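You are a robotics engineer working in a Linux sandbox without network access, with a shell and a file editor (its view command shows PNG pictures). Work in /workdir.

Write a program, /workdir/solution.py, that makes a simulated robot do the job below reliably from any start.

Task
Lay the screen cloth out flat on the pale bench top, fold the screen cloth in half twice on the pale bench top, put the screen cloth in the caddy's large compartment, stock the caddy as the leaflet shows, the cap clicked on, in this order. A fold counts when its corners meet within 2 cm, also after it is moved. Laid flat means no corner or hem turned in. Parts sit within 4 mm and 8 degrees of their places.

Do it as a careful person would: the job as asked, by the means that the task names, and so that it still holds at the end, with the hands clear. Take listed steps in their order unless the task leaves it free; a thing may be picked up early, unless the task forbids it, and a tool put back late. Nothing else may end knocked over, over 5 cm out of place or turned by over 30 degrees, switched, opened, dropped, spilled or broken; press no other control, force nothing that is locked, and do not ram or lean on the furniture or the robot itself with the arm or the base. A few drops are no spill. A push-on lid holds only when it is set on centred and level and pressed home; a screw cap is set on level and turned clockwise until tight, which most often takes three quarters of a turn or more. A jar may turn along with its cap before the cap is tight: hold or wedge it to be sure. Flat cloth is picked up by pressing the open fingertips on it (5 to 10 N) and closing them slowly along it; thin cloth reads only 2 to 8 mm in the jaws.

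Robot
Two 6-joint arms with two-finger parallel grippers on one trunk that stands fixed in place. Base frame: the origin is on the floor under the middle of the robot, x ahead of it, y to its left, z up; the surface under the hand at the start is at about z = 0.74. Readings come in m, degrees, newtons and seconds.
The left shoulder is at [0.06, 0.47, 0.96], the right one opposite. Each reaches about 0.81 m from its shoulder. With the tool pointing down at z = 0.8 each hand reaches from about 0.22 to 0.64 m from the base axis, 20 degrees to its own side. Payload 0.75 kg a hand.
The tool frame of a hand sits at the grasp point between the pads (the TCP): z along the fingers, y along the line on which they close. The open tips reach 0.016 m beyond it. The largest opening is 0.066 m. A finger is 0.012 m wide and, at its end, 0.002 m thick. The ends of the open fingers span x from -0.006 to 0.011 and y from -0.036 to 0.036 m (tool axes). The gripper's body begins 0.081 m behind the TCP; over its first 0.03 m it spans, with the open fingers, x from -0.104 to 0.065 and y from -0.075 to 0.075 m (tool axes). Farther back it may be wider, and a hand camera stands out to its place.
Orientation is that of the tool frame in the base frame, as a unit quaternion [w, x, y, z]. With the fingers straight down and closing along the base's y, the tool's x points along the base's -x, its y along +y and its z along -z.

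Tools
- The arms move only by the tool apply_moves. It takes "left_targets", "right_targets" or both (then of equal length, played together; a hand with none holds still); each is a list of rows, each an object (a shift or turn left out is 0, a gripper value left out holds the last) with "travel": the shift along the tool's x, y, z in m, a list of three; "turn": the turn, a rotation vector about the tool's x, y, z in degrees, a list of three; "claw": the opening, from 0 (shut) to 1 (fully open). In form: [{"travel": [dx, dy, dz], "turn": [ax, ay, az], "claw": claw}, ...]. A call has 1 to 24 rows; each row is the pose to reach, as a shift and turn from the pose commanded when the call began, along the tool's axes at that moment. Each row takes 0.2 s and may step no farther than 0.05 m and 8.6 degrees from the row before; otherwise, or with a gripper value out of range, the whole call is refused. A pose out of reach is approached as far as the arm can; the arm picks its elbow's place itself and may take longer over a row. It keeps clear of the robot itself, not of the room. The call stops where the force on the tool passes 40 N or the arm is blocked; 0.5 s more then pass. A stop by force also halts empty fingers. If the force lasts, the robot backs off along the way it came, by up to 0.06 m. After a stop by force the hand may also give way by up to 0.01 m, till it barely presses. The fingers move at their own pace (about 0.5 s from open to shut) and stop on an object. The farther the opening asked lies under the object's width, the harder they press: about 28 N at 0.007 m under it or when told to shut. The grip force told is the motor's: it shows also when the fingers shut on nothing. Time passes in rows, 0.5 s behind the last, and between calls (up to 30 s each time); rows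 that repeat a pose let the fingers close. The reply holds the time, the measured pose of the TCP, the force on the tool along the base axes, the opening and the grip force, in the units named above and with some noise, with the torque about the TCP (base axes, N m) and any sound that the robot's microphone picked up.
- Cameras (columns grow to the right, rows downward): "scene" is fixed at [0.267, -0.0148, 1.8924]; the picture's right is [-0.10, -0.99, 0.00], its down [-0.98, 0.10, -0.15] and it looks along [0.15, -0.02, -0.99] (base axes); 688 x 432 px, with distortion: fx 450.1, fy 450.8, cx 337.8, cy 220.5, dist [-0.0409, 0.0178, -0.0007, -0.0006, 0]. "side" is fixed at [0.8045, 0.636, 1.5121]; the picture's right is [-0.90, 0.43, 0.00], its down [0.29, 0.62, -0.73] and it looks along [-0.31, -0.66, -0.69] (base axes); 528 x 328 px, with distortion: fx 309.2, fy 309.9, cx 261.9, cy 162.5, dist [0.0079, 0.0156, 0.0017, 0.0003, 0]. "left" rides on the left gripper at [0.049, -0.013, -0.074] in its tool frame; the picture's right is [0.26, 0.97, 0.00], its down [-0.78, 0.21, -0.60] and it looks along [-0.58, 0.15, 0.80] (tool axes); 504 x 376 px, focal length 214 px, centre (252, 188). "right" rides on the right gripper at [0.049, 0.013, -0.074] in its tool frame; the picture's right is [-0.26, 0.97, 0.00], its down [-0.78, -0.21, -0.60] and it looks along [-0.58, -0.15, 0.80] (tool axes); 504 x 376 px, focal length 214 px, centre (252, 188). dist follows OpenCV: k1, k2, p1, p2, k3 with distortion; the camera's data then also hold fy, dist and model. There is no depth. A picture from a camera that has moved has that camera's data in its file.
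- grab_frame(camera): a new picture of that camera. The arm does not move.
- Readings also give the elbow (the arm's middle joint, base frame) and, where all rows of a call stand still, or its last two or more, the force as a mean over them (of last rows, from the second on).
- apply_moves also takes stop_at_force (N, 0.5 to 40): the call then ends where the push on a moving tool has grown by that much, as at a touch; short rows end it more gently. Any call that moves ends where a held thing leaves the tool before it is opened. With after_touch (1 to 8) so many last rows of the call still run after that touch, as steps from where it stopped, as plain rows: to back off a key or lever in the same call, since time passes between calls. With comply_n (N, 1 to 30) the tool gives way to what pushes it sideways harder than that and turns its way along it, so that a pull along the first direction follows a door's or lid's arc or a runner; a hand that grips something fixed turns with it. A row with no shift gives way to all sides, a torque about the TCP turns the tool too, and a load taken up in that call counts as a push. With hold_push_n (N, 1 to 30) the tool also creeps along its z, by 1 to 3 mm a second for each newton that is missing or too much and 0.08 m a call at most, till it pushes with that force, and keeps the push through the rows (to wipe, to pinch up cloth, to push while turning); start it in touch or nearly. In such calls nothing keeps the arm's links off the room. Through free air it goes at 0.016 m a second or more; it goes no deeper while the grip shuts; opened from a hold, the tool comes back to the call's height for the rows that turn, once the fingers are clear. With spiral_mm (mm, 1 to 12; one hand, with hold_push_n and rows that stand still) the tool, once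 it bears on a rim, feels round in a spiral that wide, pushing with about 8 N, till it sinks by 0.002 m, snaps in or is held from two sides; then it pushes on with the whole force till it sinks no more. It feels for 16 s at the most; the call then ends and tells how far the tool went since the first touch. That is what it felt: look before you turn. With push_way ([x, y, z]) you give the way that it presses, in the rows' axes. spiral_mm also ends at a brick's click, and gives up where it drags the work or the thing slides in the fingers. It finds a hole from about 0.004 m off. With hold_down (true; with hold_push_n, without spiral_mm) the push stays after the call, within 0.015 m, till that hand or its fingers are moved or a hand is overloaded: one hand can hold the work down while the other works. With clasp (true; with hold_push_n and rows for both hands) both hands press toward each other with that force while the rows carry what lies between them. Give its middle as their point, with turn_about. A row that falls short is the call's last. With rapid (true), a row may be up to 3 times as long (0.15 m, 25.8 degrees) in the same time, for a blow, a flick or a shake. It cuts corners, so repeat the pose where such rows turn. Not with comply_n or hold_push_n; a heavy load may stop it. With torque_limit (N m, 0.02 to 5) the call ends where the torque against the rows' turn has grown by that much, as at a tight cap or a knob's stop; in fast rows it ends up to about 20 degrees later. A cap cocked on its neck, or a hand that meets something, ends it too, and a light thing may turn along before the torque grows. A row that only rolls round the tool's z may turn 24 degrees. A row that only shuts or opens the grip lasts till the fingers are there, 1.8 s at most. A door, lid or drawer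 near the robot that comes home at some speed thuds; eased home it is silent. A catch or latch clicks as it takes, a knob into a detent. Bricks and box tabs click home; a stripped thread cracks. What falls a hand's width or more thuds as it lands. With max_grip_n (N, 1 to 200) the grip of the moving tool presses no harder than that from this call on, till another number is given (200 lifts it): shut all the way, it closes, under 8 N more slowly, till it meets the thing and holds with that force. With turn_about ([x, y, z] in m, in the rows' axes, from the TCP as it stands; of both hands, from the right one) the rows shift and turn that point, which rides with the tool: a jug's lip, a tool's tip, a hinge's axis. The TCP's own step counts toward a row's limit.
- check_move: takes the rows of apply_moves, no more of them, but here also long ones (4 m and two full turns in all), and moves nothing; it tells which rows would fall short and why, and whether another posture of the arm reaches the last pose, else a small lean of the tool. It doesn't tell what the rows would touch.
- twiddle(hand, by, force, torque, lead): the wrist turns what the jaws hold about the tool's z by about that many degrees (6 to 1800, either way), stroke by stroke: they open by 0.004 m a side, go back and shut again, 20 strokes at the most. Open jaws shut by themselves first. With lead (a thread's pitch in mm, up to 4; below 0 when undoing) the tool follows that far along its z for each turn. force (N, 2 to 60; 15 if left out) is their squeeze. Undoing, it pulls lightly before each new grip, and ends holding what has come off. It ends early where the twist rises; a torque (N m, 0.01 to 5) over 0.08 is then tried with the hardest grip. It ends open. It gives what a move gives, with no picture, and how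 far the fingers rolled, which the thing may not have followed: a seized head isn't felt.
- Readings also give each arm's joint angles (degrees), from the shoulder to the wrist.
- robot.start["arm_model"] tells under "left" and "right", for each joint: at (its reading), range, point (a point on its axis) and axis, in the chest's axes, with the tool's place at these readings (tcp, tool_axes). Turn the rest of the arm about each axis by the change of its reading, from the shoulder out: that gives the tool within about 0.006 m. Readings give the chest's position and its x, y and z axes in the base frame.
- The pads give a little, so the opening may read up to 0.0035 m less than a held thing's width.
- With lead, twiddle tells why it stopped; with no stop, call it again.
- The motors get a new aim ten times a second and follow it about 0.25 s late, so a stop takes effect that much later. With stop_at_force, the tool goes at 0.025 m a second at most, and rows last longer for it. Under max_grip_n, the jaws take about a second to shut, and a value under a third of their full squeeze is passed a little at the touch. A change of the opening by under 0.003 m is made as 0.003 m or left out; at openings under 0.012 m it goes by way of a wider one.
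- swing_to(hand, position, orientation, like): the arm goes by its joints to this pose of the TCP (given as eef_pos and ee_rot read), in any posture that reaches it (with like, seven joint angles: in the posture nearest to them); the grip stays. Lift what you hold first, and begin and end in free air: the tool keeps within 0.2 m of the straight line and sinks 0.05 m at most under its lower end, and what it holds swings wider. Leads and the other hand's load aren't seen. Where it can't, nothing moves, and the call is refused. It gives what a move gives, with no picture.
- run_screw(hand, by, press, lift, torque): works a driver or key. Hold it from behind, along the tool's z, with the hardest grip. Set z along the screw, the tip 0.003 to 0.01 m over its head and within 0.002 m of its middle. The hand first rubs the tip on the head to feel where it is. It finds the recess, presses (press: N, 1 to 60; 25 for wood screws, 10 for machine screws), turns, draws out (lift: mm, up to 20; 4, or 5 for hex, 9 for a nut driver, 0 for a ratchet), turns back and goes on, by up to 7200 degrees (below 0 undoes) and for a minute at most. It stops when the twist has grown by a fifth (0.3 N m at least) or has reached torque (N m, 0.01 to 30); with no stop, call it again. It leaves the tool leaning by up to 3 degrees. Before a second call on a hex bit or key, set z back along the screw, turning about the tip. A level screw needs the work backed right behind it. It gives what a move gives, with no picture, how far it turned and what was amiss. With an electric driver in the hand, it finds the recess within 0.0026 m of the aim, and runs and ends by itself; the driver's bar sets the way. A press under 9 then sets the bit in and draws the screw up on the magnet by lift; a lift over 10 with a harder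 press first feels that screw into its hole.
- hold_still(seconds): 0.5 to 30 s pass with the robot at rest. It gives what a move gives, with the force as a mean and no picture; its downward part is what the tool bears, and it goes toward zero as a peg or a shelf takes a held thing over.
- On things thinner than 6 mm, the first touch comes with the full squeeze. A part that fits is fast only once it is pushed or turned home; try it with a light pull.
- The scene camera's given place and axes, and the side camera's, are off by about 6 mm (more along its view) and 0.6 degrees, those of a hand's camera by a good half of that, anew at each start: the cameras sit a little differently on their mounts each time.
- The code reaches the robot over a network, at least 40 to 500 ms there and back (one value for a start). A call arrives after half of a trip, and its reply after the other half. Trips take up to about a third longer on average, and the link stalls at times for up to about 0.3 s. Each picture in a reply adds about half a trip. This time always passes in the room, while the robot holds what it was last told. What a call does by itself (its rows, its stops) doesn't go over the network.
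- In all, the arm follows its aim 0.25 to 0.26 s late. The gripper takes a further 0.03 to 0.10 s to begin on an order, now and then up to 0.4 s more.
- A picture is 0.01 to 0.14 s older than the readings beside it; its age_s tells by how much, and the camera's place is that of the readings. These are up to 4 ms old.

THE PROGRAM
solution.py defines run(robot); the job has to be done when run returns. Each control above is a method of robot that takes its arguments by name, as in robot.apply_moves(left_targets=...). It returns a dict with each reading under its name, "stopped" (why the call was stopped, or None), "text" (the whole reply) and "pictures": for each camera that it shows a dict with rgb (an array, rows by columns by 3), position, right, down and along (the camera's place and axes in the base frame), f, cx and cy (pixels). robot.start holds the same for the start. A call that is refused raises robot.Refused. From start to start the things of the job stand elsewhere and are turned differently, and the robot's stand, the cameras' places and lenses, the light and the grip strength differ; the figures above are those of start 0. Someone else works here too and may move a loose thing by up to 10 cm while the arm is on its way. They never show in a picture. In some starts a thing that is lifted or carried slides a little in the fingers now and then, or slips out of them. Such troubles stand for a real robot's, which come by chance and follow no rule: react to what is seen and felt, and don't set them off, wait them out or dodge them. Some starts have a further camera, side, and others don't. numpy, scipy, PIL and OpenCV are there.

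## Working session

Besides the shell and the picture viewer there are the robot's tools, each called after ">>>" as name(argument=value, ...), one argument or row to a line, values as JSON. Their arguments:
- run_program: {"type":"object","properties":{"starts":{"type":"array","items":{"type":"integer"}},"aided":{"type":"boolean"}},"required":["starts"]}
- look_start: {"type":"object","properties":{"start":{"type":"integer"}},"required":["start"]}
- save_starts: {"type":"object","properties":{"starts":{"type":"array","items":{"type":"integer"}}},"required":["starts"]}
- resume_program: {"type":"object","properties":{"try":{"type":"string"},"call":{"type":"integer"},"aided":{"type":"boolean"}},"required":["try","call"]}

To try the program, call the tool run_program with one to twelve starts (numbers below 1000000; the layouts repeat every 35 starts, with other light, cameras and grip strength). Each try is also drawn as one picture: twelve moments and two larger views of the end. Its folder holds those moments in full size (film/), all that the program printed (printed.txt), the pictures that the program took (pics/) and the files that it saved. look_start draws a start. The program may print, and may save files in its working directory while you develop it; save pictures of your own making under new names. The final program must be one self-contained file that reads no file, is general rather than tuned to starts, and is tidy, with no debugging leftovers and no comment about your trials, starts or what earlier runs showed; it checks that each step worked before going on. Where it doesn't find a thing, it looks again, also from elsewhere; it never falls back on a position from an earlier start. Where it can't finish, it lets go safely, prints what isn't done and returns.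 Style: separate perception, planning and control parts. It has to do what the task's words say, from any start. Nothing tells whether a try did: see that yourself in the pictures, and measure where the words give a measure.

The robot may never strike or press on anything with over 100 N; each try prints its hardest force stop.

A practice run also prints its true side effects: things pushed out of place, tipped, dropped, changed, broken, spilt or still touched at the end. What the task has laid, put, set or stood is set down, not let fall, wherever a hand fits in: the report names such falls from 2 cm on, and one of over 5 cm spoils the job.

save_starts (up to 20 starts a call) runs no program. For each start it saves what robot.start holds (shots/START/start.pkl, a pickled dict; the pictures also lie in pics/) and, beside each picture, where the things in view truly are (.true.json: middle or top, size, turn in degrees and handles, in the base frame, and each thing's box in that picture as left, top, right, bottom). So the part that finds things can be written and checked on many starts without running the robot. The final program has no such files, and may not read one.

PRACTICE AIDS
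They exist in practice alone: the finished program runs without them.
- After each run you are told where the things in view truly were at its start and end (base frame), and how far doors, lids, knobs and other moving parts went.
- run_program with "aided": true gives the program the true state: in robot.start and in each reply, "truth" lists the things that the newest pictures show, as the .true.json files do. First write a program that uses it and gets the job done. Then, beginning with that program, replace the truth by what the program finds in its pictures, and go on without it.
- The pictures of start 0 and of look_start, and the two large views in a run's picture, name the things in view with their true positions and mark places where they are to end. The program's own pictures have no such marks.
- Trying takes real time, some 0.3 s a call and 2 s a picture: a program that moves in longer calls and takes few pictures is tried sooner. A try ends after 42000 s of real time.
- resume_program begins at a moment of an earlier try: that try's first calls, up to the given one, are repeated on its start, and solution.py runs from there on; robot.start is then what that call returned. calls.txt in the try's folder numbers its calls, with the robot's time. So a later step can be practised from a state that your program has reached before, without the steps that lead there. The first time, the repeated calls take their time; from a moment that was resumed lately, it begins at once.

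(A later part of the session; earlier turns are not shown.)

View /workdir/start0/pics/000_scene.png

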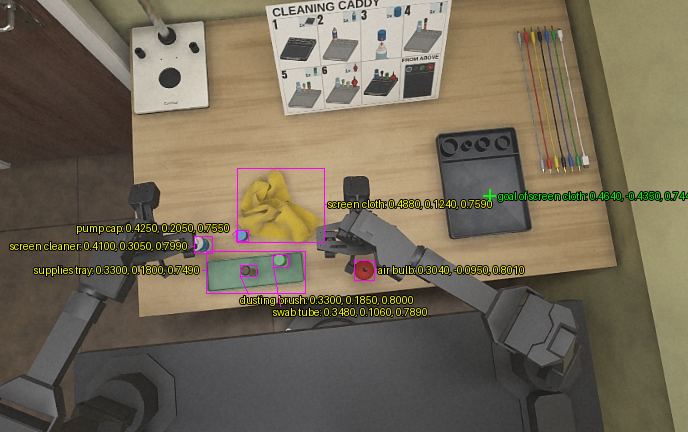

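View /workdir/start0/pics/000_side.png

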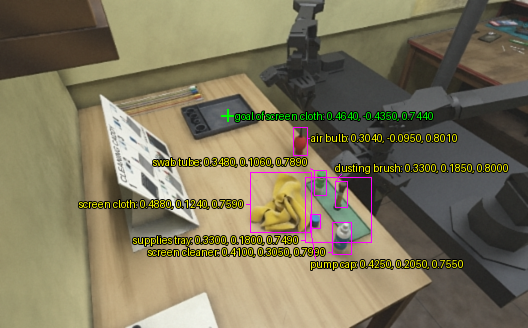

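```bash
cd /workdir/dev; sed -n '194,260p' x.py; echo ------; cat e14.py; echo -----; cat e19.py; nproc; free -g; cat /workdir/shots/0/pics/000_scene.true.json | head -c 4000
```

```text
    la,ra=hand_axes(h+180,-lean),hand_axes(h,-lean); u3=at_height(u,0)
    pt=P(M-0.05*u,0.74,la); pm=P(M-0.018*u,0.74,ra); po=P(O+0.02*u,0.74,la)
    back=pt.shifted(-0.03*u3+0.035*UP); ret=pt.shifted(-0.012*u3+0.012*UP)
    print('apart',arms_apart({'left':back,'right':pm}),arms_apart({'left':ret,'right':pm}),[reach_left(rig.errors[s],p) for s,p in (('left',pt),('left',po),('right',pm))])
    rig.travel({'left':pt.shifted(0.1*UP),'right':pm.shifted(0.1*UP+0.05*u3)},openings={'left':0.03,'right':0.035})
    rig.move('left',pt.shifted(0.02*UP)); shut(rig,'left',pt,0.03,0.0)
    rig.move('left',back,speed=0.08); report(rig,'exposed')
    rig.move('right',pm.shifted(0.02*UP)); snap(rig,'exposed',['right']); shut(rig,'right',pm,0.035)
    rig.move('left',ret,speed=0.08); rig.grip({'left':0.035},rows=1); report(rig,'back')
    rig.move('left',ret.shifted(0.04*UP-0.02*u3),po.shifted(0.035*UP),speed=0.1); snap(rig,'back',['left']); shut(rig,'left',po,0.035,h=0.035); report(rig,'both')
    poses={s:rig.arms[s].goal for s in SIDES}; m=(poses['left'].tip+poses['right'].tip)/2; d=length(poses['left'].tip-poses['right'].tip); x,y=m[:2]
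    rig.play(bar_fixed(rig,filled_in([(x,y,0.74,h,d),(x,y,0.88,h,d),(0.52,y,0.90,h,d)]),poses)); report(rig,'hang'); snap(rig,'hang',['side'])
    checkpoint(rig,tag+'hang')
    rig.play(bar_fixed(rig,filled_in([(0.52,y,0.90,h,d),(0.51,y,0.882,h,d),(0.45,y,0.864,h,d),(0.35,y,0.768,h,d),(0.325,y,0.755,h,d)]),poses)); report(rig,'laid'); snap(rig,'laid',SIDES)
    checkpoint(rig,tag+'laid')
    rig.grip({s:0.012 for s in SIDES},rows=1); report(rig,'open')
    rig.glide({s:rig.arms[s].goal.shifted(at_height(MIRROR[s]*0.04*u,0.02)) for s in SIDES},0.08)
    home(rig); zoom(rig,tag); report(rig,tag); checkpoint(rig,tag)
def load_walls(path):
    d=pickle.load(open('/workdir/runs/'+path,'rb')); W={}
    for s,v in d['W'].items(): W[s]=Wall.__new__(Wall); W[s].__dict__.update(v)
    return W,d
def gaps(rig,tag):
    C=corners(rig); print(tag,cs(rig),'gaps',np.round(1000*length(C[:,None]-C[None])[np.triu_indices(4,1)]).astype(int).tolist())
def ogo(rig,s,keys):
    """x,y,z,g,lean,tilt(towards g+90)"""
    K=np.array(keys,float); n=np.maximum(length(np.diff(K[:,:3],axis=0))/0.03,abs(np.diff(K[:,3:],axis=0)).max(1)/6).astype(int)+1
    R=np.vstack([np.linspace(a,b,c+1)[1:] for a,b,c in zip(K,K[1:],n)])
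    path=[leanx(P(r[:2],r[2],hand_axes(r[3],r[4])),r[5],r[3]+90) for r in R]
    m=min(reach_left(rig.errors[s],p) for p in path)
    if m<1: print('REACH',m)
    return rig.play({s:path})
def ofold(rig,o,tilt=45,hang_lean=-10,tag='q'):
    m,L,Wd,a=frame(o); g=wrap(a+90,180); u=direction(g); O=m-u*Wd/2; s='right'
    po=P(O+0.022*u,0.74,hand_axes(g,30))
    rig.travel({s:po.shifted(0.12*UP)},openings={s:0.05}); rig.move(s,po.shifted(0.03*UP)); shut(rig,s,po,0.05,0.001,rows=10,h=0.03)
    x,y=po.tip[:2]; l=hang_lean
    ogo(rig,s,[(x,y,0.74,g,30,0),(x+0.01,y,0.80,g,30,0),(x+0.03,y,0.88,g,10,0),(x+0.04,y,0.95,0,l,0),(0.39,0.02,0.95,0,l,10)]); rig.take(rig.robot.hold_still(seconds=0.5)); gaps(rig,'hang')
    checkpoint(rig,tag+'hang')
    ogo(rig,s,[(0.39,0.02,0.95,0,l,10),(0.39,0.01,0.925,0,l,10),(0.39,-0.05,0.905,0,l,15),(0.39,-0.19,0.775,0,l,tilt),(0.39,-0.22,0.75,0,l,tilt)]); gaps(rig,'laid')
    p=rig.arms[s].goal; rig.grip({s:0.012},rows=1); gaps(rig,'open'); rig.move(s,p.shifted(-0.05*p.axes[:,2]),speed=0.08); home(rig,[s]); o=zoom(rig,tag); gaps(rig,tag); checkpoint(rig,tag); return o
------
def run(robot):
    rig=begin(robot,'014_start0/flat.pkl'); S=solids0()[:3]
    carry(rig,'left','swab tube',np.array([0.56,0.36])); checkpoint(rig,'flat')
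    C=corners(rig)[:,:2]; a,b=(C[1]+C[2])/2,(C[0]+C[3])/2; u=unit(b-a)
    spots=[Spot(a+0.014*u,heading(u),0,0.04),Spot(b-0.014*u,heading(u),0,0.04)]
    for grips in pinch_pairs(rig.errors,spots,S):
        k,tw=bar_between(grips); d=k[4]
        up=[(*k[:2],0.775,k[3],d),(*k[:2],0.90,k[3],d),(0.42,-0.19,0.895,-10,d)]
        down=[up[-1],(0.425,-0.18,0.88,-10,d),(0.43,-0.12,0.862,0,d),(0.43,-0.025,0.765,0,d),(0.43,-0.005,0.75,0,d)]
        p1,p2=bar_paths(rig.errors,filled_in(up),tw),bar_paths(rig.errors,filled_in(down),tw)
        if paths_clear(p1,S) and paths_clear(p2,S): break
    else: print('no plan'); return
    print({s:(g.yaw,g.cost) for s,g in grips.items()},time.time()-T0)
    if not do_pinch(rig,grips): return
    rig.play(p1); report(rig,'hang')
    rig.play(p2); report(rig,'laid'); checkpoint(rig,'halflaid')
    rig.grip({s:0.03 for s in SIDES},rows=1); home(rig); o=zoom(rig,'half',False); report(rig,'half'); checkpoint(rig,'half')
    zfold(rig,o,S)
-----
def run(robot):
    rig=begin(robot,'022_start0/half.pkl'); o=see_cloth(rig.look('scene'))
    m,L,Wd,a=frame(o); u=direction(a-90); O=m-u*Wd/2; h=a-90; s='left'
    po=P(O+0.022*u,0.74,hand_axes(h,30))
    rig.travel({s:po.shifted(0.12*UP)},openings={s:0.05}); rig.move(s,po.shifted(0.03*UP)); shut(rig,s,po,0.05,0.001,rows=10,h=0.03); report(rig,'shut')
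    go=lambda keys: rig.play({s:[P(r[:2],r[2],leaning(s,r[:2],r[3],0)@rot_y(r[4])) for r in filled_in(keys)]})
    x,y=po.tip[:2]; print(np.abs(leaning(s,O,h,0)@rot_y(30)-po.axes).max(),np.abs(leaning(s,O,h,0)@rot_y(-30)-po.axes).max())
    k=30 if np.abs(leaning(s,O,h,0)@rot_y(30)-po.axes).max()<0.01 else -30
    go([(x,y,0.74,h,k),(x,y-0.01,0.80,h,k),(x,y-0.03,0.88,h,k/2),(x-0.05,y-0.03,0.96,h,0),(0.29,y-0.03,0.96,h,0)]); rig.take(rig.robot.hold_still(seconds=0.5)); report(rig,'hang')
    v=View(rig.robot.grab_frame(camera='side')['pictures']['side']); c=v.project(np.array([0.29,y-0.03,0.86])).astype(int)
    Image.fromarray(cv2.resize(v.rgb[max(0,c[1]-50):c[1]+50,max(0,c[0]-60):c[0]+60],None,fx=4,fy=4,interpolation=cv2.INTER_CUBIC)).save('s00_hang.png'); NP[0]+=1; snap(rig,'hang',['left'])
    checkpoint(rig,'hang',y=y,h=h,k=k)
    z=0.96-(corners(rig)[:,2].min()-0.741); print('touch at',z)
    go([(0.29,y-0.03,0.96,h,0),(0.30,y-0.03,z+0.008,h,0),(0.36,y-0.03,z-0.012,h,0),(0.51,y-0.01,0.77,h,k*0.6),(0.53,y-0.01,0.757,h,k*0.7)]); report(rig,'laid'); snap(rig,'laid',['left'])
    rig.grip({s:0.03},rows=1); home(rig,[s]); zoom(rig,'q'); report(rig,'q'); checkpoint(rig,'q')
2
               total        used        free      shared  buff/cache   available
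Mem:               3           0           3           0           0           3
Swap:              0           0           0
{"time_s": 0.0, "things": [{"name": "screen cloth", "centre": [0.488, 0.124, 0.759], "corners": [[0.393, 0.064, 0.764], [0.432, -0.009, 0.767], [0.597, 0.109, 0.745], [0.482, 0.215, 0.745]], "top_z": 0.809, "own_corners": [[0.597, 0.109, 0.745], [0.553, 0.144, 0.741], [0.482, 0.215, 0.745], [0.432, -0.009, 0.767]], "lies_open": 0.31, "box": [237, 168, 324, 242]}, {"name": "pale bench top", "top": [0.645, -0.14, 0.74], "size": [1.24, 0.79], "yaw": 90.0}, {"name": "caddy's large compartment", "top": [0.464, -0.435, 0.744], "size": [0.202, 0.2], "yaw": -90.0}, {"name": "screen cleaner", "centre": [0.41, 0.305, 0.799], "size": [0.036, 0.036, 0.118], "yaw": 159.0, "tilt": 0, "foot_top_z": [0.74, 0.858], "box": [194, 236, 212, 253]}, {"name": "dusting brush", "centre": [0.33, 0.185, 0.8], "size": [0.024, 0.024, 0.112], "yaw": -90.0, "tilt": 0, "foot_top_z": [0.744, 0.856], "box": [240, 265, 256, 276]}, {"name": "swab tube", "centre": [0.348, 0.106, 0.789], "size": [0.027, 0.027, 0.09], "yaw": -46.0, "tilt": 0, "foot_top_z": [0.744, 0.834], "box": [273, 254, 288, 267]}, {"name": "air bulb", "centre": [0.304, -0.095, 0.801], "size": [0.05, 0.05, 0.122], "yaw": -39.0, "tilt": 0, "foot_top_z": [0.74, 0.862], "box": [354, 260, 374, 280]}, {"name": "pump cap", "centre": [0.425, 0.205, 0.755], "size": [0.027, 0.027, 0.031], "yaw": 130.0, "tilt": 0, "foot_top_z": [0.74, 0.771], "box": [236, 230, 248, 241]}, {"name": "supplies tray", "centre": [0.33, 0.18, 0.749], "size": [0.25, 0.08, 0.018], "yaw": -90.0, "tilt": 0, "foot_top_z": [0.74, 0.758], "box": [206, 251, 305, 293]}]}
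```

```bash
cd /workdir/dev; cat build.py; cat > c1.py <<'EOF'
PARTN=['screen cleaner','dusting brush','swab tube','air bulb','pump cap']
def pack(v): return dict(rgb=np.clip(v.rgb+0.5,0,255).astype(np.uint8),place=v.pose.place,axes=v.pose.axes,focal=v.focal,centre=v.centre,dist=v.distortion)
def run(robot):
    rig=begin(robot); t0=time.time()
    scene=get_ready(rig); out={'scene':pack(scene),'views':[]}
    print('ready',rig.reply['t'],time.time()-t0)
    checkpoint(rig,'ready')
    rig.take(rig.robot.grab_frame(camera='scene')); T={t['name']:t for t in rig.reply['truth']}; out['truth']=T
    cad=np.array(T["caddy's large compartment"]['top'][:2])
    def view(side,xy,back,z,tag):
        h=heading(xy-SHOULDER[side][:2]); p=reaching(rig.errors[side],at_height(xy-back*direction(h),z),h)
        rig.travel({side:p}); v=rig.look(side); out['views'].append(dict(tag=tag,side=side,hand=(rig.arms[side].pose.place,rig.arms[side].pose.axes),**pack(v)))
    view('right',cad,0.04,0.92,'caddy'); view('right',cad+[0.135,0],0.05,0.86,'sockets')
    rig.move('right',rig.arms['right'].goal.shifted(0.06*UP))
    for side in SIDES[::-1]:
        for n in PARTN:
            if n not in T: continue
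            xy=np.array(T[n]['centre'][:2])
            if (xy[1]>0.05)==(side=='left'): view(side,xy,0.07,0.91,n)
        rig.travel({side:stowed(side)})
    rig.take(rig.robot.grab_frame(camera='scene')); out['truth2']={t['name']:t for t in rig.reply['truth']}
    pickle.dump(out,open('data.pkl','wb')); print('done',rig.reply['t'],time.time()-t0)
EOF
python3 build.py dbg.py c1.py
```

```text
import glob,sys,os
def source(skip=()):
    return ''.join(open(f).read() for f in sorted(glob.glob('/workdir/src/*.py')))
if __name__=='__main__':
    s=source()
    open('/workdir/dev/lib.py','w').write(s)
    for e in sys.argv[1:]: s+='\n\n'+open(e).read()
    open('/workdir/solution.py','w').write(s)
    compile(s,'solution.py','exec')
```

>>> run_program(
  starts=[1,2,6,8,13,19,21,27],
  aided=true,
)

```text
start 1: the program crashed; ended at 93 s after 45 calls; force stops 0; side effects: none; picture: runs/030_start1/film.png
truly, at the start (base frame, m): screen cloth middle [0.544, 0.173, 0.762], its own corners [[0.637, 0.151, 0.763], [0.614, 0.193, 0.741], [0.478, 0.248, 0.741], [0.562, 0.098, 0.741]], 24% lying open; pale bench top top [0.695, -0.09, 0.74], turned 90.0 degrees; caddy's large compartment top [0.514, -0.385, 0.744], turned -90.0 degrees; screen cleaner middle [0.485, 0.303, 0.799], turned 158.0 degrees; dusting brush middle [0.38, 0.235, 0.8], turned -90.0 degrees; swab tube middle [0.535, -0.053, 0.785], turned -95.0 degrees; air bulb middle [0.323, 0.094, 0.801], turned -54.0 degrees; pump cap middle [0.321, 0.168, 0.755], turned -66.0 degrees; supplies tray middle [0.38, 0.23, 0.749], turned -90.0 degrees
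truly, at the end (base frame, m): screen cloth middle [0.544, 0.173, 0.762], its own corners [[0.637, 0.151, 0.763], [0.614, 0.193, 0.741], [0.478, 0.248, 0.741], [0.562, 0.098, 0.741]], 24% lying open; pale bench top top [0.695, -0.09, 0.74], turned 90.0 degrees; caddy's large compartment top [0.514, -0.385, 0.744], turned -90.0 degrees; screen cleaner middle [0.485, 0.303, 0.799], turned 158.0 degrees; dusting brush middle [0.38, 0.235, 0.8], turned -90.0 degrees; swab tube middle [0.535, -0.053, 0.785], turned -95.0 degrees; air bulb middle [0.323, 0.094, 0.801], turned -54.0 degrees; pump cap middle [0.321, 0.168, 0.755], turned -66.0 degrees; supplies tray middle [0.38, 0.23, 0.749], turned -90.0 degrees
ready 78.9 114.82806444168091
CHECKPOINT ready call 44 t 92.7
Traceback (most recent call last):
  File "solution.py", line 1156, in run
    rig.take(rig.robot.grab_frame(camera='scene')); T={t['name']:t for t in rig.reply['truth']}; out['truth']=T
    ~~~~~~~~^^^^^^^^^^^^^^^^^^^^^^^^^^^^^^^^^^^^^^
  File "solution.py", line 944, in take
    arm.update(reply)
    ~~~~~~~~~~^^^^^^^
  File "solution.py", line 898, in update
    w, x, y, z = reply[self.side + "_ee_rot"]
                 ~~~~~^^^^^^^^^^^^^^^^^^^^^^^
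KeyError: 'left_ee_rot'

start 2: the program crashed; ended at 105 s after 45 calls; force stops 0; side effects: none; picture: runs/030_start2/film.png
truly, at the start (base frame, m): screen cloth middle [0.485, 0.108, 0.76], its own corners [[0.601, 0.103, 0.746], [0.547, 0.123, 0.741], [0.451, 0.196, 0.741], [0.451, 0.051, 0.777]], 27% lying open; pale bench top top [0.645, -0.14, 0.74], turned 90.0 degrees; caddy's large compartment top [0.464, -0.435, 0.744], turned -90.0 degrees; screen cleaner middle [0.498, 0.252, 0.799], turned -54.0 degrees; dusting brush middle [0.326, 0.201, 0.8], turned -95.0 degrees; swab tube middle [0.336, 0.294, 0.789], turned -50.0 degrees; air bulb middle [0.331, 0.047, 0.801], turned -26.0 degrees; pump cap middle [0.311, 0.137, 0.759], turned -80.0 degrees; supplies tray middle [0.325, 0.196, 0.749], turned -95.0 degrees
truly, at the end (base frame, m): screen cloth middle [0.485, 0.108, 0.76], its own corners [[0.601, 0.103, 0.746], [0.547, 0.123, 0.741], [0.451, 0.196, 0.741], [0.451, 0.051, 0.777]], 27% lying open; pale bench top top [0.645, -0.14, 0.74], turned 90.0 degrees; caddy's large compartment top [0.464, -0.435, 0.744], turned -90.0 degrees; screen cleaner middle [0.498, 0.252, 0.799], turned -54.0 degrees; dusting brush middle [0.326, 0.201, 0.8], turned -95.0 degrees; swab tube middle [0.336, 0.294, 0.789], turned -50.0 degrees; air bulb middle [0.331, 0.047, 0.801], turned -26.0 degrees; pump cap middle [0.311, 0.137, 0.759], turned -80.0 degrees; supplies tray middle [0.325, 0.196, 0.749], turned -95.0 degrees
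ready 90.4 118.1325855255127
CHECKPOINT ready call 44 t 104.5
Traceback (most recent call last):
  File "solution.py", line 1156, in run
    rig.take(rig.robot.grab_frame(camera='scene')); T={t['name']:t for t in rig.reply['truth']}; out['truth']=T
    ~~~~~~~~^^^^^^^^^^^^^^^^^^^^^^^^^^^^^^^^^^^^^^
  File "solution.py", line 944, in take
    arm.update(reply)
    ~~~~~~~~~~^^^^^^^
  File "solution.py", line 898, in update
    w, x, y, z = reply[self.side + "_ee_rot"]
                 ~~~~~^^^^^^^^^^^^^^^^^^^^^^^
KeyError: 'left_ee_rot'

start 6: the program crashed; ended at 112 s after 45 calls; force stops 0; side effects: none; picture: runs/030_start6/film.png
truly, at the start (base frame, m): screen cloth middle [0.532, 0.207, 0.76], its own corners [[0.629, 0.241, 0.752], [0.568, 0.267, 0.741], [0.42, 0.227, 0.743], [0.575, 0.079, 0.751]], 31% lying open; pale bench top top [0.645, -0.04, 0.74], turned 90.0 degrees; caddy's large compartment top [0.464, -0.335, 0.744], turned -90.0 degrees; screen cleaner middle [0.271, 0.382, 0.799], turned 157.0 degrees; dusting brush middle [0.33, 0.285, 0.8], turned -90.0 degrees; swab tube middle [0.45, 0.365, 0.785], turned 156.0 degrees; air bulb middle [0.325, 0.134, 0.801], turned -21.0 degrees; supplies tray middle [0.33, 0.28, 0.749], turned -90.0 degrees; cleaning caddy middle [0.5, -0.335, 0.758], turned -90.0 degrees
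truly, at the end (base frame, m): screen cloth middle [0.532, 0.207, 0.76], its own corners [[0.629, 0.241, 0.752], [0.568, 0.267, 0.741], [0.42, 0.227, 0.743], [0.575, 0.079, 0.751]], 31% lying open; pale bench top top [0.645, -0.04, 0.74], turned 90.0 degrees; caddy's large compartment top [0.464, -0.335, 0.744], turned -90.0 degrees; screen cleaner middle [0.271, 0.382, 0.799], turned 157.0 degrees; dusting brush middle [0.33, 0.285, 0.8], turned -90.0 degrees; swab tube middle [0.45, 0.365, 0.785], turned 156.0 degrees; air bulb middle [0.325, 0.134, 0.801], turned -21.0 degrees; supplies tray middle [0.33, 0.28, 0.749], turned -90.0 degrees
ready 94.8 122.19696569442749
CHECKPOINT ready call 44 t 111.2
Traceback (most recent call last):
  File "solution.py", line 1156, in run
    rig.take(rig.robot.grab_frame(camera='scene')); T={t['name']:t for t in rig.reply['truth']}; out['truth']=T
    ~~~~~~~~^^^^^^^^^^^^^^^^^^^^^^^^^^^^^^^^^^^^^^
  File "solution.py", line 944, in take
    arm.update(reply)
    ~~~~~~~~~~^^^^^^^
  File "solution.py", line 898, in update
    w, x, y, z = reply[self.side + "_ee_rot"]
                 ~~~~~^^^^^^^^^^^^^^^^^^^^^^^
KeyError: 'left_ee_rot'

start 8: the program crashed; ended at 108 s after 45 calls; force stops 0; side effects: none; picture: runs/030_start8/film.png
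truly, at the start (base frame, m): screen cloth middle [0.482, 0.129, 0.761], its own corners [[0.588, 0.13, 0.752], [0.52, 0.164, 0.741], [0.427, 0.138, 0.741], [0.501, 0.018, 0.776]], 23% lying open; pale bench top top [0.595, -0.19, 0.74], turned 90.0 degrees; caddy's large compartment top [0.414, -0.485, 0.744], turned -90.0 degrees; screen cleaner middle [0.449, 0.195, 0.799], turned -136.0 degrees; dusting brush middle [0.28, 0.135, 0.8], turned -90.0 degrees; swab tube middle [0.308, 0.28, 0.785], turned 4.0 degrees; air bulb middle [0.377, 0.016, 0.801], turned 172.0 degrees; pump cap middle [0.275, 0.024, 0.759], turned -177.0 degrees; supplies tray middle [0.28, 0.13, 0.749], turned -90.0 degrees
truly, at the end (base frame, m): screen cloth middle [0.482, 0.129, 0.761], its own corners [[0.588, 0.13, 0.752], [0.52, 0.164, 0.741], [0.427, 0.138, 0.741], [0.501, 0.018, 0.776]], 23% lying open; pale bench top top [0.595, -0.19, 0.74], turned 90.0 degrees; caddy's large compartment top [0.414, -0.485, 0.744], turned -90.0 degrees; screen cleaner middle [0.449, 0.195, 0.799], turned -136.0 degrees; dusting brush middle [0.28, 0.135, 0.8], turned -90.0 degrees; swab tube middle [0.308, 0.28, 0.785], turned 4.0 degrees; air bulb middle [0.377, 0.016, 0.801], turned 172.0 degrees; pump cap middle [0.275, 0.024, 0.759], turned -177.0 degrees; supplies tray middle [0.28, 0.13, 0.749], turned -90.0 degrees
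ready 93.0 104.52916264533997
CHECKPOINT ready call 44 t 107.2
Traceback (most recent call last):
  File "solution.py", line 1156, in run
    rig.take(rig.robot.grab_frame(camera='scene')); T={t['name']:t for t in rig.reply['truth']}; out['truth']=T
    ~~~~~~~~^^^^^^^^^^^^^^^^^^^^^^^^^^^^^^^^^^^^^^
  File "solution.py", line 944, in take
    arm.update(reply)
    ~~~~~~~~~~^^^^^^^
  File "solution.py", line 898, in update
    w, x, y, z = reply[self.side + "_ee_rot"]
                 ~~~~~^^^^^^^^^^^^^^^^^^^^^^^
KeyError: 'left_ee_rot'

start 13: the program crashed; ended at 97 s after 45 calls; force stops 0; side effects: none; picture: runs/030_start13/film.png
truly, at the start (base frame, m): screen cloth middle [0.449, 0.064, 0.76], its own corners [[0.562, 0.034, 0.748], [0.526, 0.066, 0.741], [0.411, 0.156, 0.741], [0.365, -0.052, 0.756]], 31% lying open; pale bench top top [0.645, -0.19, 0.74], turned 90.0 degrees; caddy's large compartment top [0.464, -0.485, 0.744], turned -90.0 degrees; screen cleaner middle [0.316, 0.169, 0.803], turned -154.0 degrees; dusting brush middle [0.326, 0.107, 0.8], turned -91.0 degrees; swab tube middle [0.415, 0.219, 0.785], turned -88.0 degrees; air bulb middle [0.552, -0.05, 0.801], turned -76.0 degrees; pump cap middle [0.551, 0.151, 0.755], turned 159.0 degrees; supplies tray middle [0.326, 0.102, 0.749], turned -91.0 degrees
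truly, at the end (base frame, m): screen cloth middle [0.449, 0.064, 0.76], its own corners [[0.562, 0.034, 0.748], [0.526, 0.066, 0.741], [0.411, 0.156, 0.741], [0.365, -0.052, 0.756]], 31% lying open; pale bench top top [0.645, -0.19, 0.74], turned 90.0 degrees; caddy's large compartment top [0.464, -0.485, 0.744], turned -90.0 degrees; screen cleaner middle [0.316, 0.169, 0.803], turned -154.0 degrees; dusting brush middle [0.326, 0.107, 0.8], turned -91.0 degrees; swab tube middle [0.415, 0.219, 0.785], turned -88.0 degrees; air bulb middle [0.552, -0.05, 0.801], turned -76.0 degrees; pump cap middle [0.551, 0.151, 0.755], turned 159.0 degrees; supplies tray middle [0.326, 0.102, 0.749], turned -91.0 degrees
ready 82.2 118.0829553604126
CHECKPOINT ready call 44 t 96.9
Traceback (most recent call last):
  File "solution.py", line 1156, in run
    rig.take(rig.robot.grab_frame(camera='scene')); T={t['name']:t for t in rig.reply['truth']}; out['truth']=T
    ~~~~~~~~^^^^^^^^^^^^^^^^^^^^^^^^^^^^^^^^^^^^^^
  File "solution.py", line 944, in take
    arm.update(reply)
    ~~~~~~~~~~^^^^^^^
  File "solution.py", line 898, in update
    w, x, y, z = reply[self.side + "_ee_rot"]
                 ~~~~~^^^^^^^^^^^^^^^^^^^^^^^
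KeyError: 'left_ee_rot'

start 19: the program crashed; ended at 92 s after 45 calls; force stops 0; side effects: none; picture: runs/030_start19/film.png
truly, at the start (base frame, m): screen cloth middle [0.438, 0.072, 0.758], its own corners [[0.557, 0.074, 0.752], [0.485, 0.112, 0.742], [0.398, 0.177, 0.741], [0.415, -0.048, 0.768]], 30% lying open; pale bench top top [0.645, -0.19, 0.74], turned 90.0 degrees; caddy's large compartment top [0.464, -0.485, 0.744], turned -90.0 degrees; screen cleaner middle [0.344, 0.313, 0.799], turned -1.0 degrees; dusting brush middle [0.33, 0.135, 0.8], turned -90.0 degrees; swab tube middle [0.478, 0.137, 0.785], turned 43.0 degrees; air bulb middle [0.485, 0.197, 0.801], turned -95.0 degrees; pump cap middle [0.517, 0.028, 0.755], turned 122.0 degrees; supplies tray middle [0.33, 0.13, 0.749], turned -90.0 degrees
truly, at the end (base frame, m): screen cloth middle [0.438, 0.072, 0.758], its own corners [[0.557, 0.074, 0.752], [0.485, 0.112, 0.742], [0.398, 0.177, 0.741], [0.415, -0.048, 0.768]], 30% lying open; pale bench top top [0.645, -0.19, 0.74], turned 90.0 degrees; caddy's large compartment top [0.464, -0.485, 0.744], turned -90.0 degrees; screen cleaner middle [0.344, 0.313, 0.799], turned -1.0 degrees; dusting brush middle [0.33, 0.135, 0.8], turned -90.0 degrees; swab tube middle [0.478, 0.137, 0.785], turned 43.0 degrees; air bulb middle [0.485, 0.197, 0.801], turned -95.0 degrees; pump cap middle [0.517, 0.028, 0.755], turned 122.0 degrees; supplies tray middle [0.33, 0.13, 0.749], turned -90.0 degrees
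ready 78.2 102.78530979156494
CHECKPOINT ready call 44 t 92.0
Traceback (most recent call last):
  File "solution.py", line 1156, in run
    rig.take(rig.robot.grab_frame(camera='scene')); T={t['name']:t for t in rig.reply['truth']}; out['truth']=T
    ~~~~~~~~^^^^^^^^^^^^^^^^^^^^^^^^^^^^^^^^^^^^^^
  File "solution.py", line 944, in take
    arm.update(reply)
    ~~~~~~~~~~^^^^^^^
  File "solution.py", line 898, in update
    w, x, y, z = reply[self.side + "_ee_rot"]
                 ~~~~~^^^^^^^^^^^^^^^^^^^^^^^
KeyError: 'left_ee_rot'

start 21: the program crashed; ended at 94 s after 45 calls; force stops 0; side effects: none; picture: runs/030_start21/film.png
truly, at the start (base frame, m): screen cloth middle [0.585, 0.149, 0.774], its own corners [[0.683, 0.144, 0.745], [0.622, 0.161, 0.741], [0.483, 0.164, 0.741], [0.573, 0.072, 0.764]], 19% lying open; pale bench top top [0.695, -0.09, 0.74], turned 90.0 degrees; caddy's large compartment top [0.514, -0.385, 0.744], turned -90.0 degrees; screen cleaner middle [0.466, 0.236, 0.799], turned 12.0 degrees; dusting brush middle [0.369, 0.205, 0.8], turned -94.0 degrees; swab tube middle [0.408, 0.392, 0.785], turned -117.0 degrees; air bulb middle [0.559, 0.123, 0.801], turned -115.0 degrees; pump cap middle [0.535, -0.017, 0.755], turned -63.0 degrees; supplies tray middle [0.369, 0.2, 0.749], turned -94.0 degrees
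truly, at the end (base frame, m): screen cloth middle [0.585, 0.149, 0.774], its own corners [[0.683, 0.144, 0.745], [0.622, 0.161, 0.741], [0.483, 0.164, 0.741], [0.573, 0.072, 0.764]], 19% lying open; pale bench top top [0.695, -0.09, 0.74], turned 90.0 degrees; caddy's large compartment top [0.514, -0.385, 0.744], turned -90.0 degrees; screen cleaner middle [0.466, 0.236, 0.799], turned 12.0 degrees; dusting brush middle [0.369, 0.205, 0.8], turned -94.0 degrees; swab tube middle [0.408, 0.392, 0.785], turned -117.0 degrees; air bulb middle [0.559, 0.123, 0.801], turned -115.0 degrees; pump cap middle [0.535, -0.017, 0.755], turned -63.0 degrees; supplies tray middle [0.369, 0.2, 0.749], turned -94.0 degrees
ready 79.9 103.19793033599854
CHECKPOINT ready call 44 t 94.1
Traceback (most recent call last):
  File "solution.py", line 1156, in run
    rig.take(rig.robot.grab_frame(camera='scene')); T={t['name']:t for t in rig.reply['truth']}; out['truth']=T
    ~~~~~~~~^^^^^^^^^^^^^^^^^^^^^^^^^^^^^^^^^^^^^^
  File "solution.py", line 944, in take
    arm.update(reply)
    ~~~~~~~~~~^^^^^^^
  File "solution.py", line 898, in update
    w, x, y, z = reply[self.side + "_ee_rot"]
                 ~~~~~^^^^^^^^^^^^^^^^^^^^^^^
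KeyError: 'left_ee_rot'

start 27: the program crashed; ended at 95 s after 45 calls; force stops 0; side effects: none; picture: runs/030_start27/film.png
truly, at the start (base frame, m): screen cloth middle [0.459, 0.219, 0.758], its own corners [[0.565, 0.179, 0.744], [0.526, 0.215, 0.741], [0.438, 0.328, 0.741], [0.43, 0.159, 0.752]], 28% lying open; pale bench top top [0.645, -0.14, 0.74], turned 90.0 degrees; caddy's large compartment top [0.464, -0.435, 0.744], turned -90.0 degrees; screen cleaner middle [0.461, 0.073, 0.799], turned 40.0 degrees; dusting brush middle [0.306, 0.167, 0.8], turned -89.0 degrees; swab tube middle [0.478, 0.357, 0.753], turned -48.0 degrees; air bulb middle [0.3, 0.013, 0.801], turned 105.0 degrees; pump cap middle [0.393, 0.311, 0.755], turned 146.0 degrees; supplies tray middle [0.306, 0.162, 0.749], turned -89.0 degrees
truly, at the end (base frame, m): screen cloth middle [0.459, 0.219, 0.758], its own corners [[0.565, 0.179, 0.744], [0.526, 0.215, 0.741], [0.438, 0.328, 0.741], [0.43, 0.159, 0.752]], 28% lying open; pale bench top top [0.645, -0.14, 0.74], turned 90.0 degrees; caddy's large compartment top [0.464, -0.435, 0.744], turned -90.0 degrees; screen cleaner middle [0.461, 0.073, 0.799], turned 40.0 degrees; dusting brush middle [0.306, 0.167, 0.8], turned -89.0 degrees; swab tube middle [0.478, 0.357, 0.753], turned -48.0 degrees; air bulb middle [0.3, 0.013, 0.801], turned 105.0 degrees; pump cap middle [0.393, 0.311, 0.755], turned 146.0 degrees; supplies tray middle [0.306, 0.162, 0.749], turned -89.0 degrees
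ready 79.8 109.23305368423462
CHECKPOINT ready call 44 t 94.9
Traceback (most recent call last):
  File "solution.py", line 1156, in run
    rig.take(rig.robot.grab_frame(camera='scene')); T={t['name']:t for t in rig.reply['truth']}; out['truth']=T
    ~~~~~~~~^^^^^^^^^^^^^^^^^^^^^^^^^^^^^^^^^^^^^^
  File "solution.py", line 944, in take
    arm.update(reply)
    ~~~~~~~~~~^^^^^^^
  File "solution.py", line 898, in update
    w, x, y, z = reply[self.side + "_ee_rot"]
                 ~~~~~^^^^^^^^^^^^^^^^^^^^^^^
KeyError: 'left_ee_rot'
```

```bash
ls /workdir/runs | tail -9
```

```text
029_start0
030_start1
030_start13
030_start19
030_start2
030_start21
030_start27
030_start6
030_start8
```

```bash
cd /workdir/dev; sed -i "s/rig.take(rig.robot.grab_frame(camera='scene')); T={t\['name'\]:t for t in rig.reply\['truth'\]}/T={t['name']:t for t in rig.robot.grab_frame(camera='scene')['truth']}/; s/rig.take(rig.robot.grab_frame(camera='scene')); out\['truth2'\]={t\['name'\]:t for t in rig.reply\['truth'\]}/out['truth2']={t['name']:t for t in rig.robot.grab_frame(camera='scene')['truth']}/; /print('ready'/d" c1.py; grep -n truth c1.py; python3 build.py dbg.py c1.py; python3 - <<'EOF'
import sys; sys.path.insert(0,'/workdir/dev')
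from util import *
for s in range(35):
    T=truth(s); b=T['pale bench top']['top']; d=np.array(b[:2])-[0.645,-0.14]
    print(s,np.round(d,2).tolist(),' '.join('%s(%.2f,%.2f%s)'%(n.split()[-1][:4],*T[n]['centre'][:2],'L' if T[n].get('tilt',0)>20 else '') for n in ['screen cloth','screen cleaner','swab tube','air bulb','pump cap','supplies tray'] if n in T))
EOF
```

```text
7:    T={t['name']:t for t in rig.robot.grab_frame(camera='scene')['truth']}; out['truth']=T
20:    out['truth2']={t['name']:t for t in rig.robot.grab_frame(camera='scene')['truth']}
0 [0.0, 0.0] clot(0.49,0.12) clea(0.41,0.30) tube(0.35,0.11) bulb(0.30,-0.10) cap(0.42,0.20) tray(0.33,0.18)
1 [0.05, 0.05] clot(0.54,0.17) clea(0.48,0.30) tube(0.54,-0.05) bulb(0.32,0.09) cap(0.32,0.17) tray(0.38,0.23)
2 [0.0, 0.0] clot(0.48,0.11) clea(0.50,0.25) tube(0.34,0.29) bulb(0.33,0.05) cap(0.31,0.14) tray(0.33,0.20)
3 [0.0, 0.05] clot(0.51,0.22) clea(0.33,0.33) tube(0.46,0.14) bulb(0.30,0.41) cap(0.49,0.33) tray(0.33,0.23)
4 [-0.05, 0.0] clot(0.48,0.09) clea(0.37,0.27) tube(0.41,0.19) bulb(0.35,-0.04) cap(0.37,0.13) tray(0.27,0.19)
5 [0.0, 0.05] clot(0.55,0.20) clea(0.43,0.35) tube(0.34,0.40) bulb(0.42,0.09) cap(0.44,0.23) tray(0.33,0.23)
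6 [0.0, 0.1] clot(0.53,0.21) clea(0.27,0.38) tube(0.45,0.36) bulb(0.33,0.13) tray(0.33,0.28)
7 [-0.05, 0.05] clot(0.46,0.15) clea(0.37,0.37) tube(0.35,0.06) bulb(0.34,0.27) cap(0.32,-0.02) tray(0.28,0.23)
8 [-0.05, -0.05] clot(0.48,0.13) clea(0.45,0.20) tube(0.31,0.28) bulb(0.38,0.02) cap(0.28,0.02) tray(0.28,0.13)
9 [0.0, 0.0] clot(0.48,0.12) clea(0.53,0.26) tube(0.29,0.21) bulb(0.46,0.01) cap(0.40,0.10) tray(0.32,0.16)
10 [0.0, 0.0] clot(0.47,0.21) clea(0.28,0.18) tube(0.38,0.00) bulb(0.32,0.28) cap(0.43,0.10) tray(0.34,0.18)
11 [0.0, 0.05] clot(0.58,0.22) clea(0.52,0.08) tube(0.31,0.33) bulb(0.36,0.02) cap(0.46,0.29) tray(0.33,0.23)
12 [0.0, 0.0] clot(0.50,0.07) clea(0.41,0.32) tube(0.43,0.21) bulb(0.31,-0.10) cap(0.28,0.19) tray(0.33,0.18)
13 [0.0, -0.05] clot(0.45,0.06) clea(0.32,0.17) tube(0.41,0.22) bulb(0.55,-0.05) cap(0.55,0.15) tray(0.33,0.10)
14 [0.0, 0.0] clot(0.52,0.09) clea(0.31,0.35) tube(0.29,0.08) bulb(0.41,0.06) cap(0.50,0.19) tray(0.32,0.16)
15 [0.0, 0.0] clot(0.54,0.11) clea(0.40,0.25) tube(0.31,0.24) bulb(0.49,0.22) cap(0.51,-0.03) tray(0.33,0.18)
16 [0.0, -0.05] clot(0.55,0.12) clea(0.50,0.20) tube(0.43,-0.05) bulb(0.46,0.07) cap(0.51,-0.05) tray(0.31,0.12)
17 [0.0, 0.05] clot(0.50,0.19) clea(0.49,0.05) tube(0.36,0.05) bulb(0.43,0.30) cap(0.27,0.29) tray(0.33,0.23)
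18 [0.05, 0.05] clot(0.55,0.18) clea(0.56,0.04) tube(0.47,0.23) bulb(0.37,0.16) cap(0.47,-0.04) tray(0.37,0.25)
19 [0.0, -0.05] clot(0.44,0.07) clea(0.34,0.31) tube(0.48,0.14) bulb(0.48,0.20) cap(0.52,0.03) tray(0.33,0.13)
20 [0.0, 0.0] clot(0.52,0.15) clea(0.47,-0.04) tube(0.42,0.36) bulb(0.31,0.03) cap(0.32,0.26) tray(0.31,0.18)
21 [0.05, 0.05] clot(0.58,0.15) clea(0.47,0.24) tube(0.41,0.39) bulb(0.56,0.12) cap(0.54,-0.02) tray(0.37,0.20)
22 [-0.05, -0.05] clot(0.51,0.10) clea(0.45,0.04) tube(0.41,0.28) bulb(0.34,-0.06) cap(0.36,0.24) tray(0.27,0.12)
23 [-0.05, 0.05] clot(0.43,0.21) clea(0.37,0.04) tube(0.37,0.38) bulb(0.42,0.30) cap(0.32,0.37) tray(0.27,0.24)
24 [0.0, -0.05] clot(0.47,0.12) clea(0.43,0.30) tube(0.36,0.27) bulb(0.31,0.03) cap(0.50,0.04) tray(0.34,0.11)
25 [0.0, 0.05] clot(0.53,0.21) clea(0.47,0.32) tube(0.49,0.12) bulb(0.39,0.02) cap(0.42,0.38) tray(0.33,0.24)
26 [0.0, 0.1] clot(0.52,0.28) clea(0.27,0.39) tube(0.27,0.09) bulb(0.44,0.10) cap(0.27,0.29) tray(0.33,0.28)
27 [0.0, 0.0] clot(0.46,0.22) clea(0.46,0.07) tube(0.48,0.36L) bulb(0.30,0.01) cap(0.39,0.31) tray(0.31,0.16)
28 [0.0, 0.05] clot(0.45,0.22) clea(0.51,0.28) tube(0.31,0.14) bulb(0.31,0.31) cap(0.47,0.35) tray(0.33,0.23)
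29 [0.0, -0.05] clot(0.48,0.11) clea(0.42,0.12) tube(0.41,0.20) bulb(0.35,-0.18) cap(0.27,0.19) tray(0.36,0.15)
30 [0.0, 0.0] clot(0.44,0.11) clea(0.46,0.18) tube(0.32,0.36) bulb(0.29,-0.01) cap(0.39,0.20) tray(0.33,0.18)
31 [0.0, 0.0] clot(0.43,0.14) clea(0.53,0.09) tube(0.28,0.36) bulb(0.42,-0.09) cap(0.29,0.03) tray(0.32,0.20)
32 [0.05, 0.1] clot(0.53,0.18) clea(0.42,0.17) tube(0.47,0.12) bulb(0.46,0.37) cap(0.35,0.21) tray(0.36,0.29)
33 [0.0, 0.0] clot(0.53,0.17) clea(0.50,0.05) tube(0.28,0.21) bulb(0.38,0.04) cap(0.42,0.34) tray(0.33,0.18)
34 [-0.05, 0.05] clot(0.41,0.18) clea(0.43,0.29) tube(0.37,0.32) bulb(0.43,0.12) cap(0.35,0.09) tray(0.28,0.23)
```

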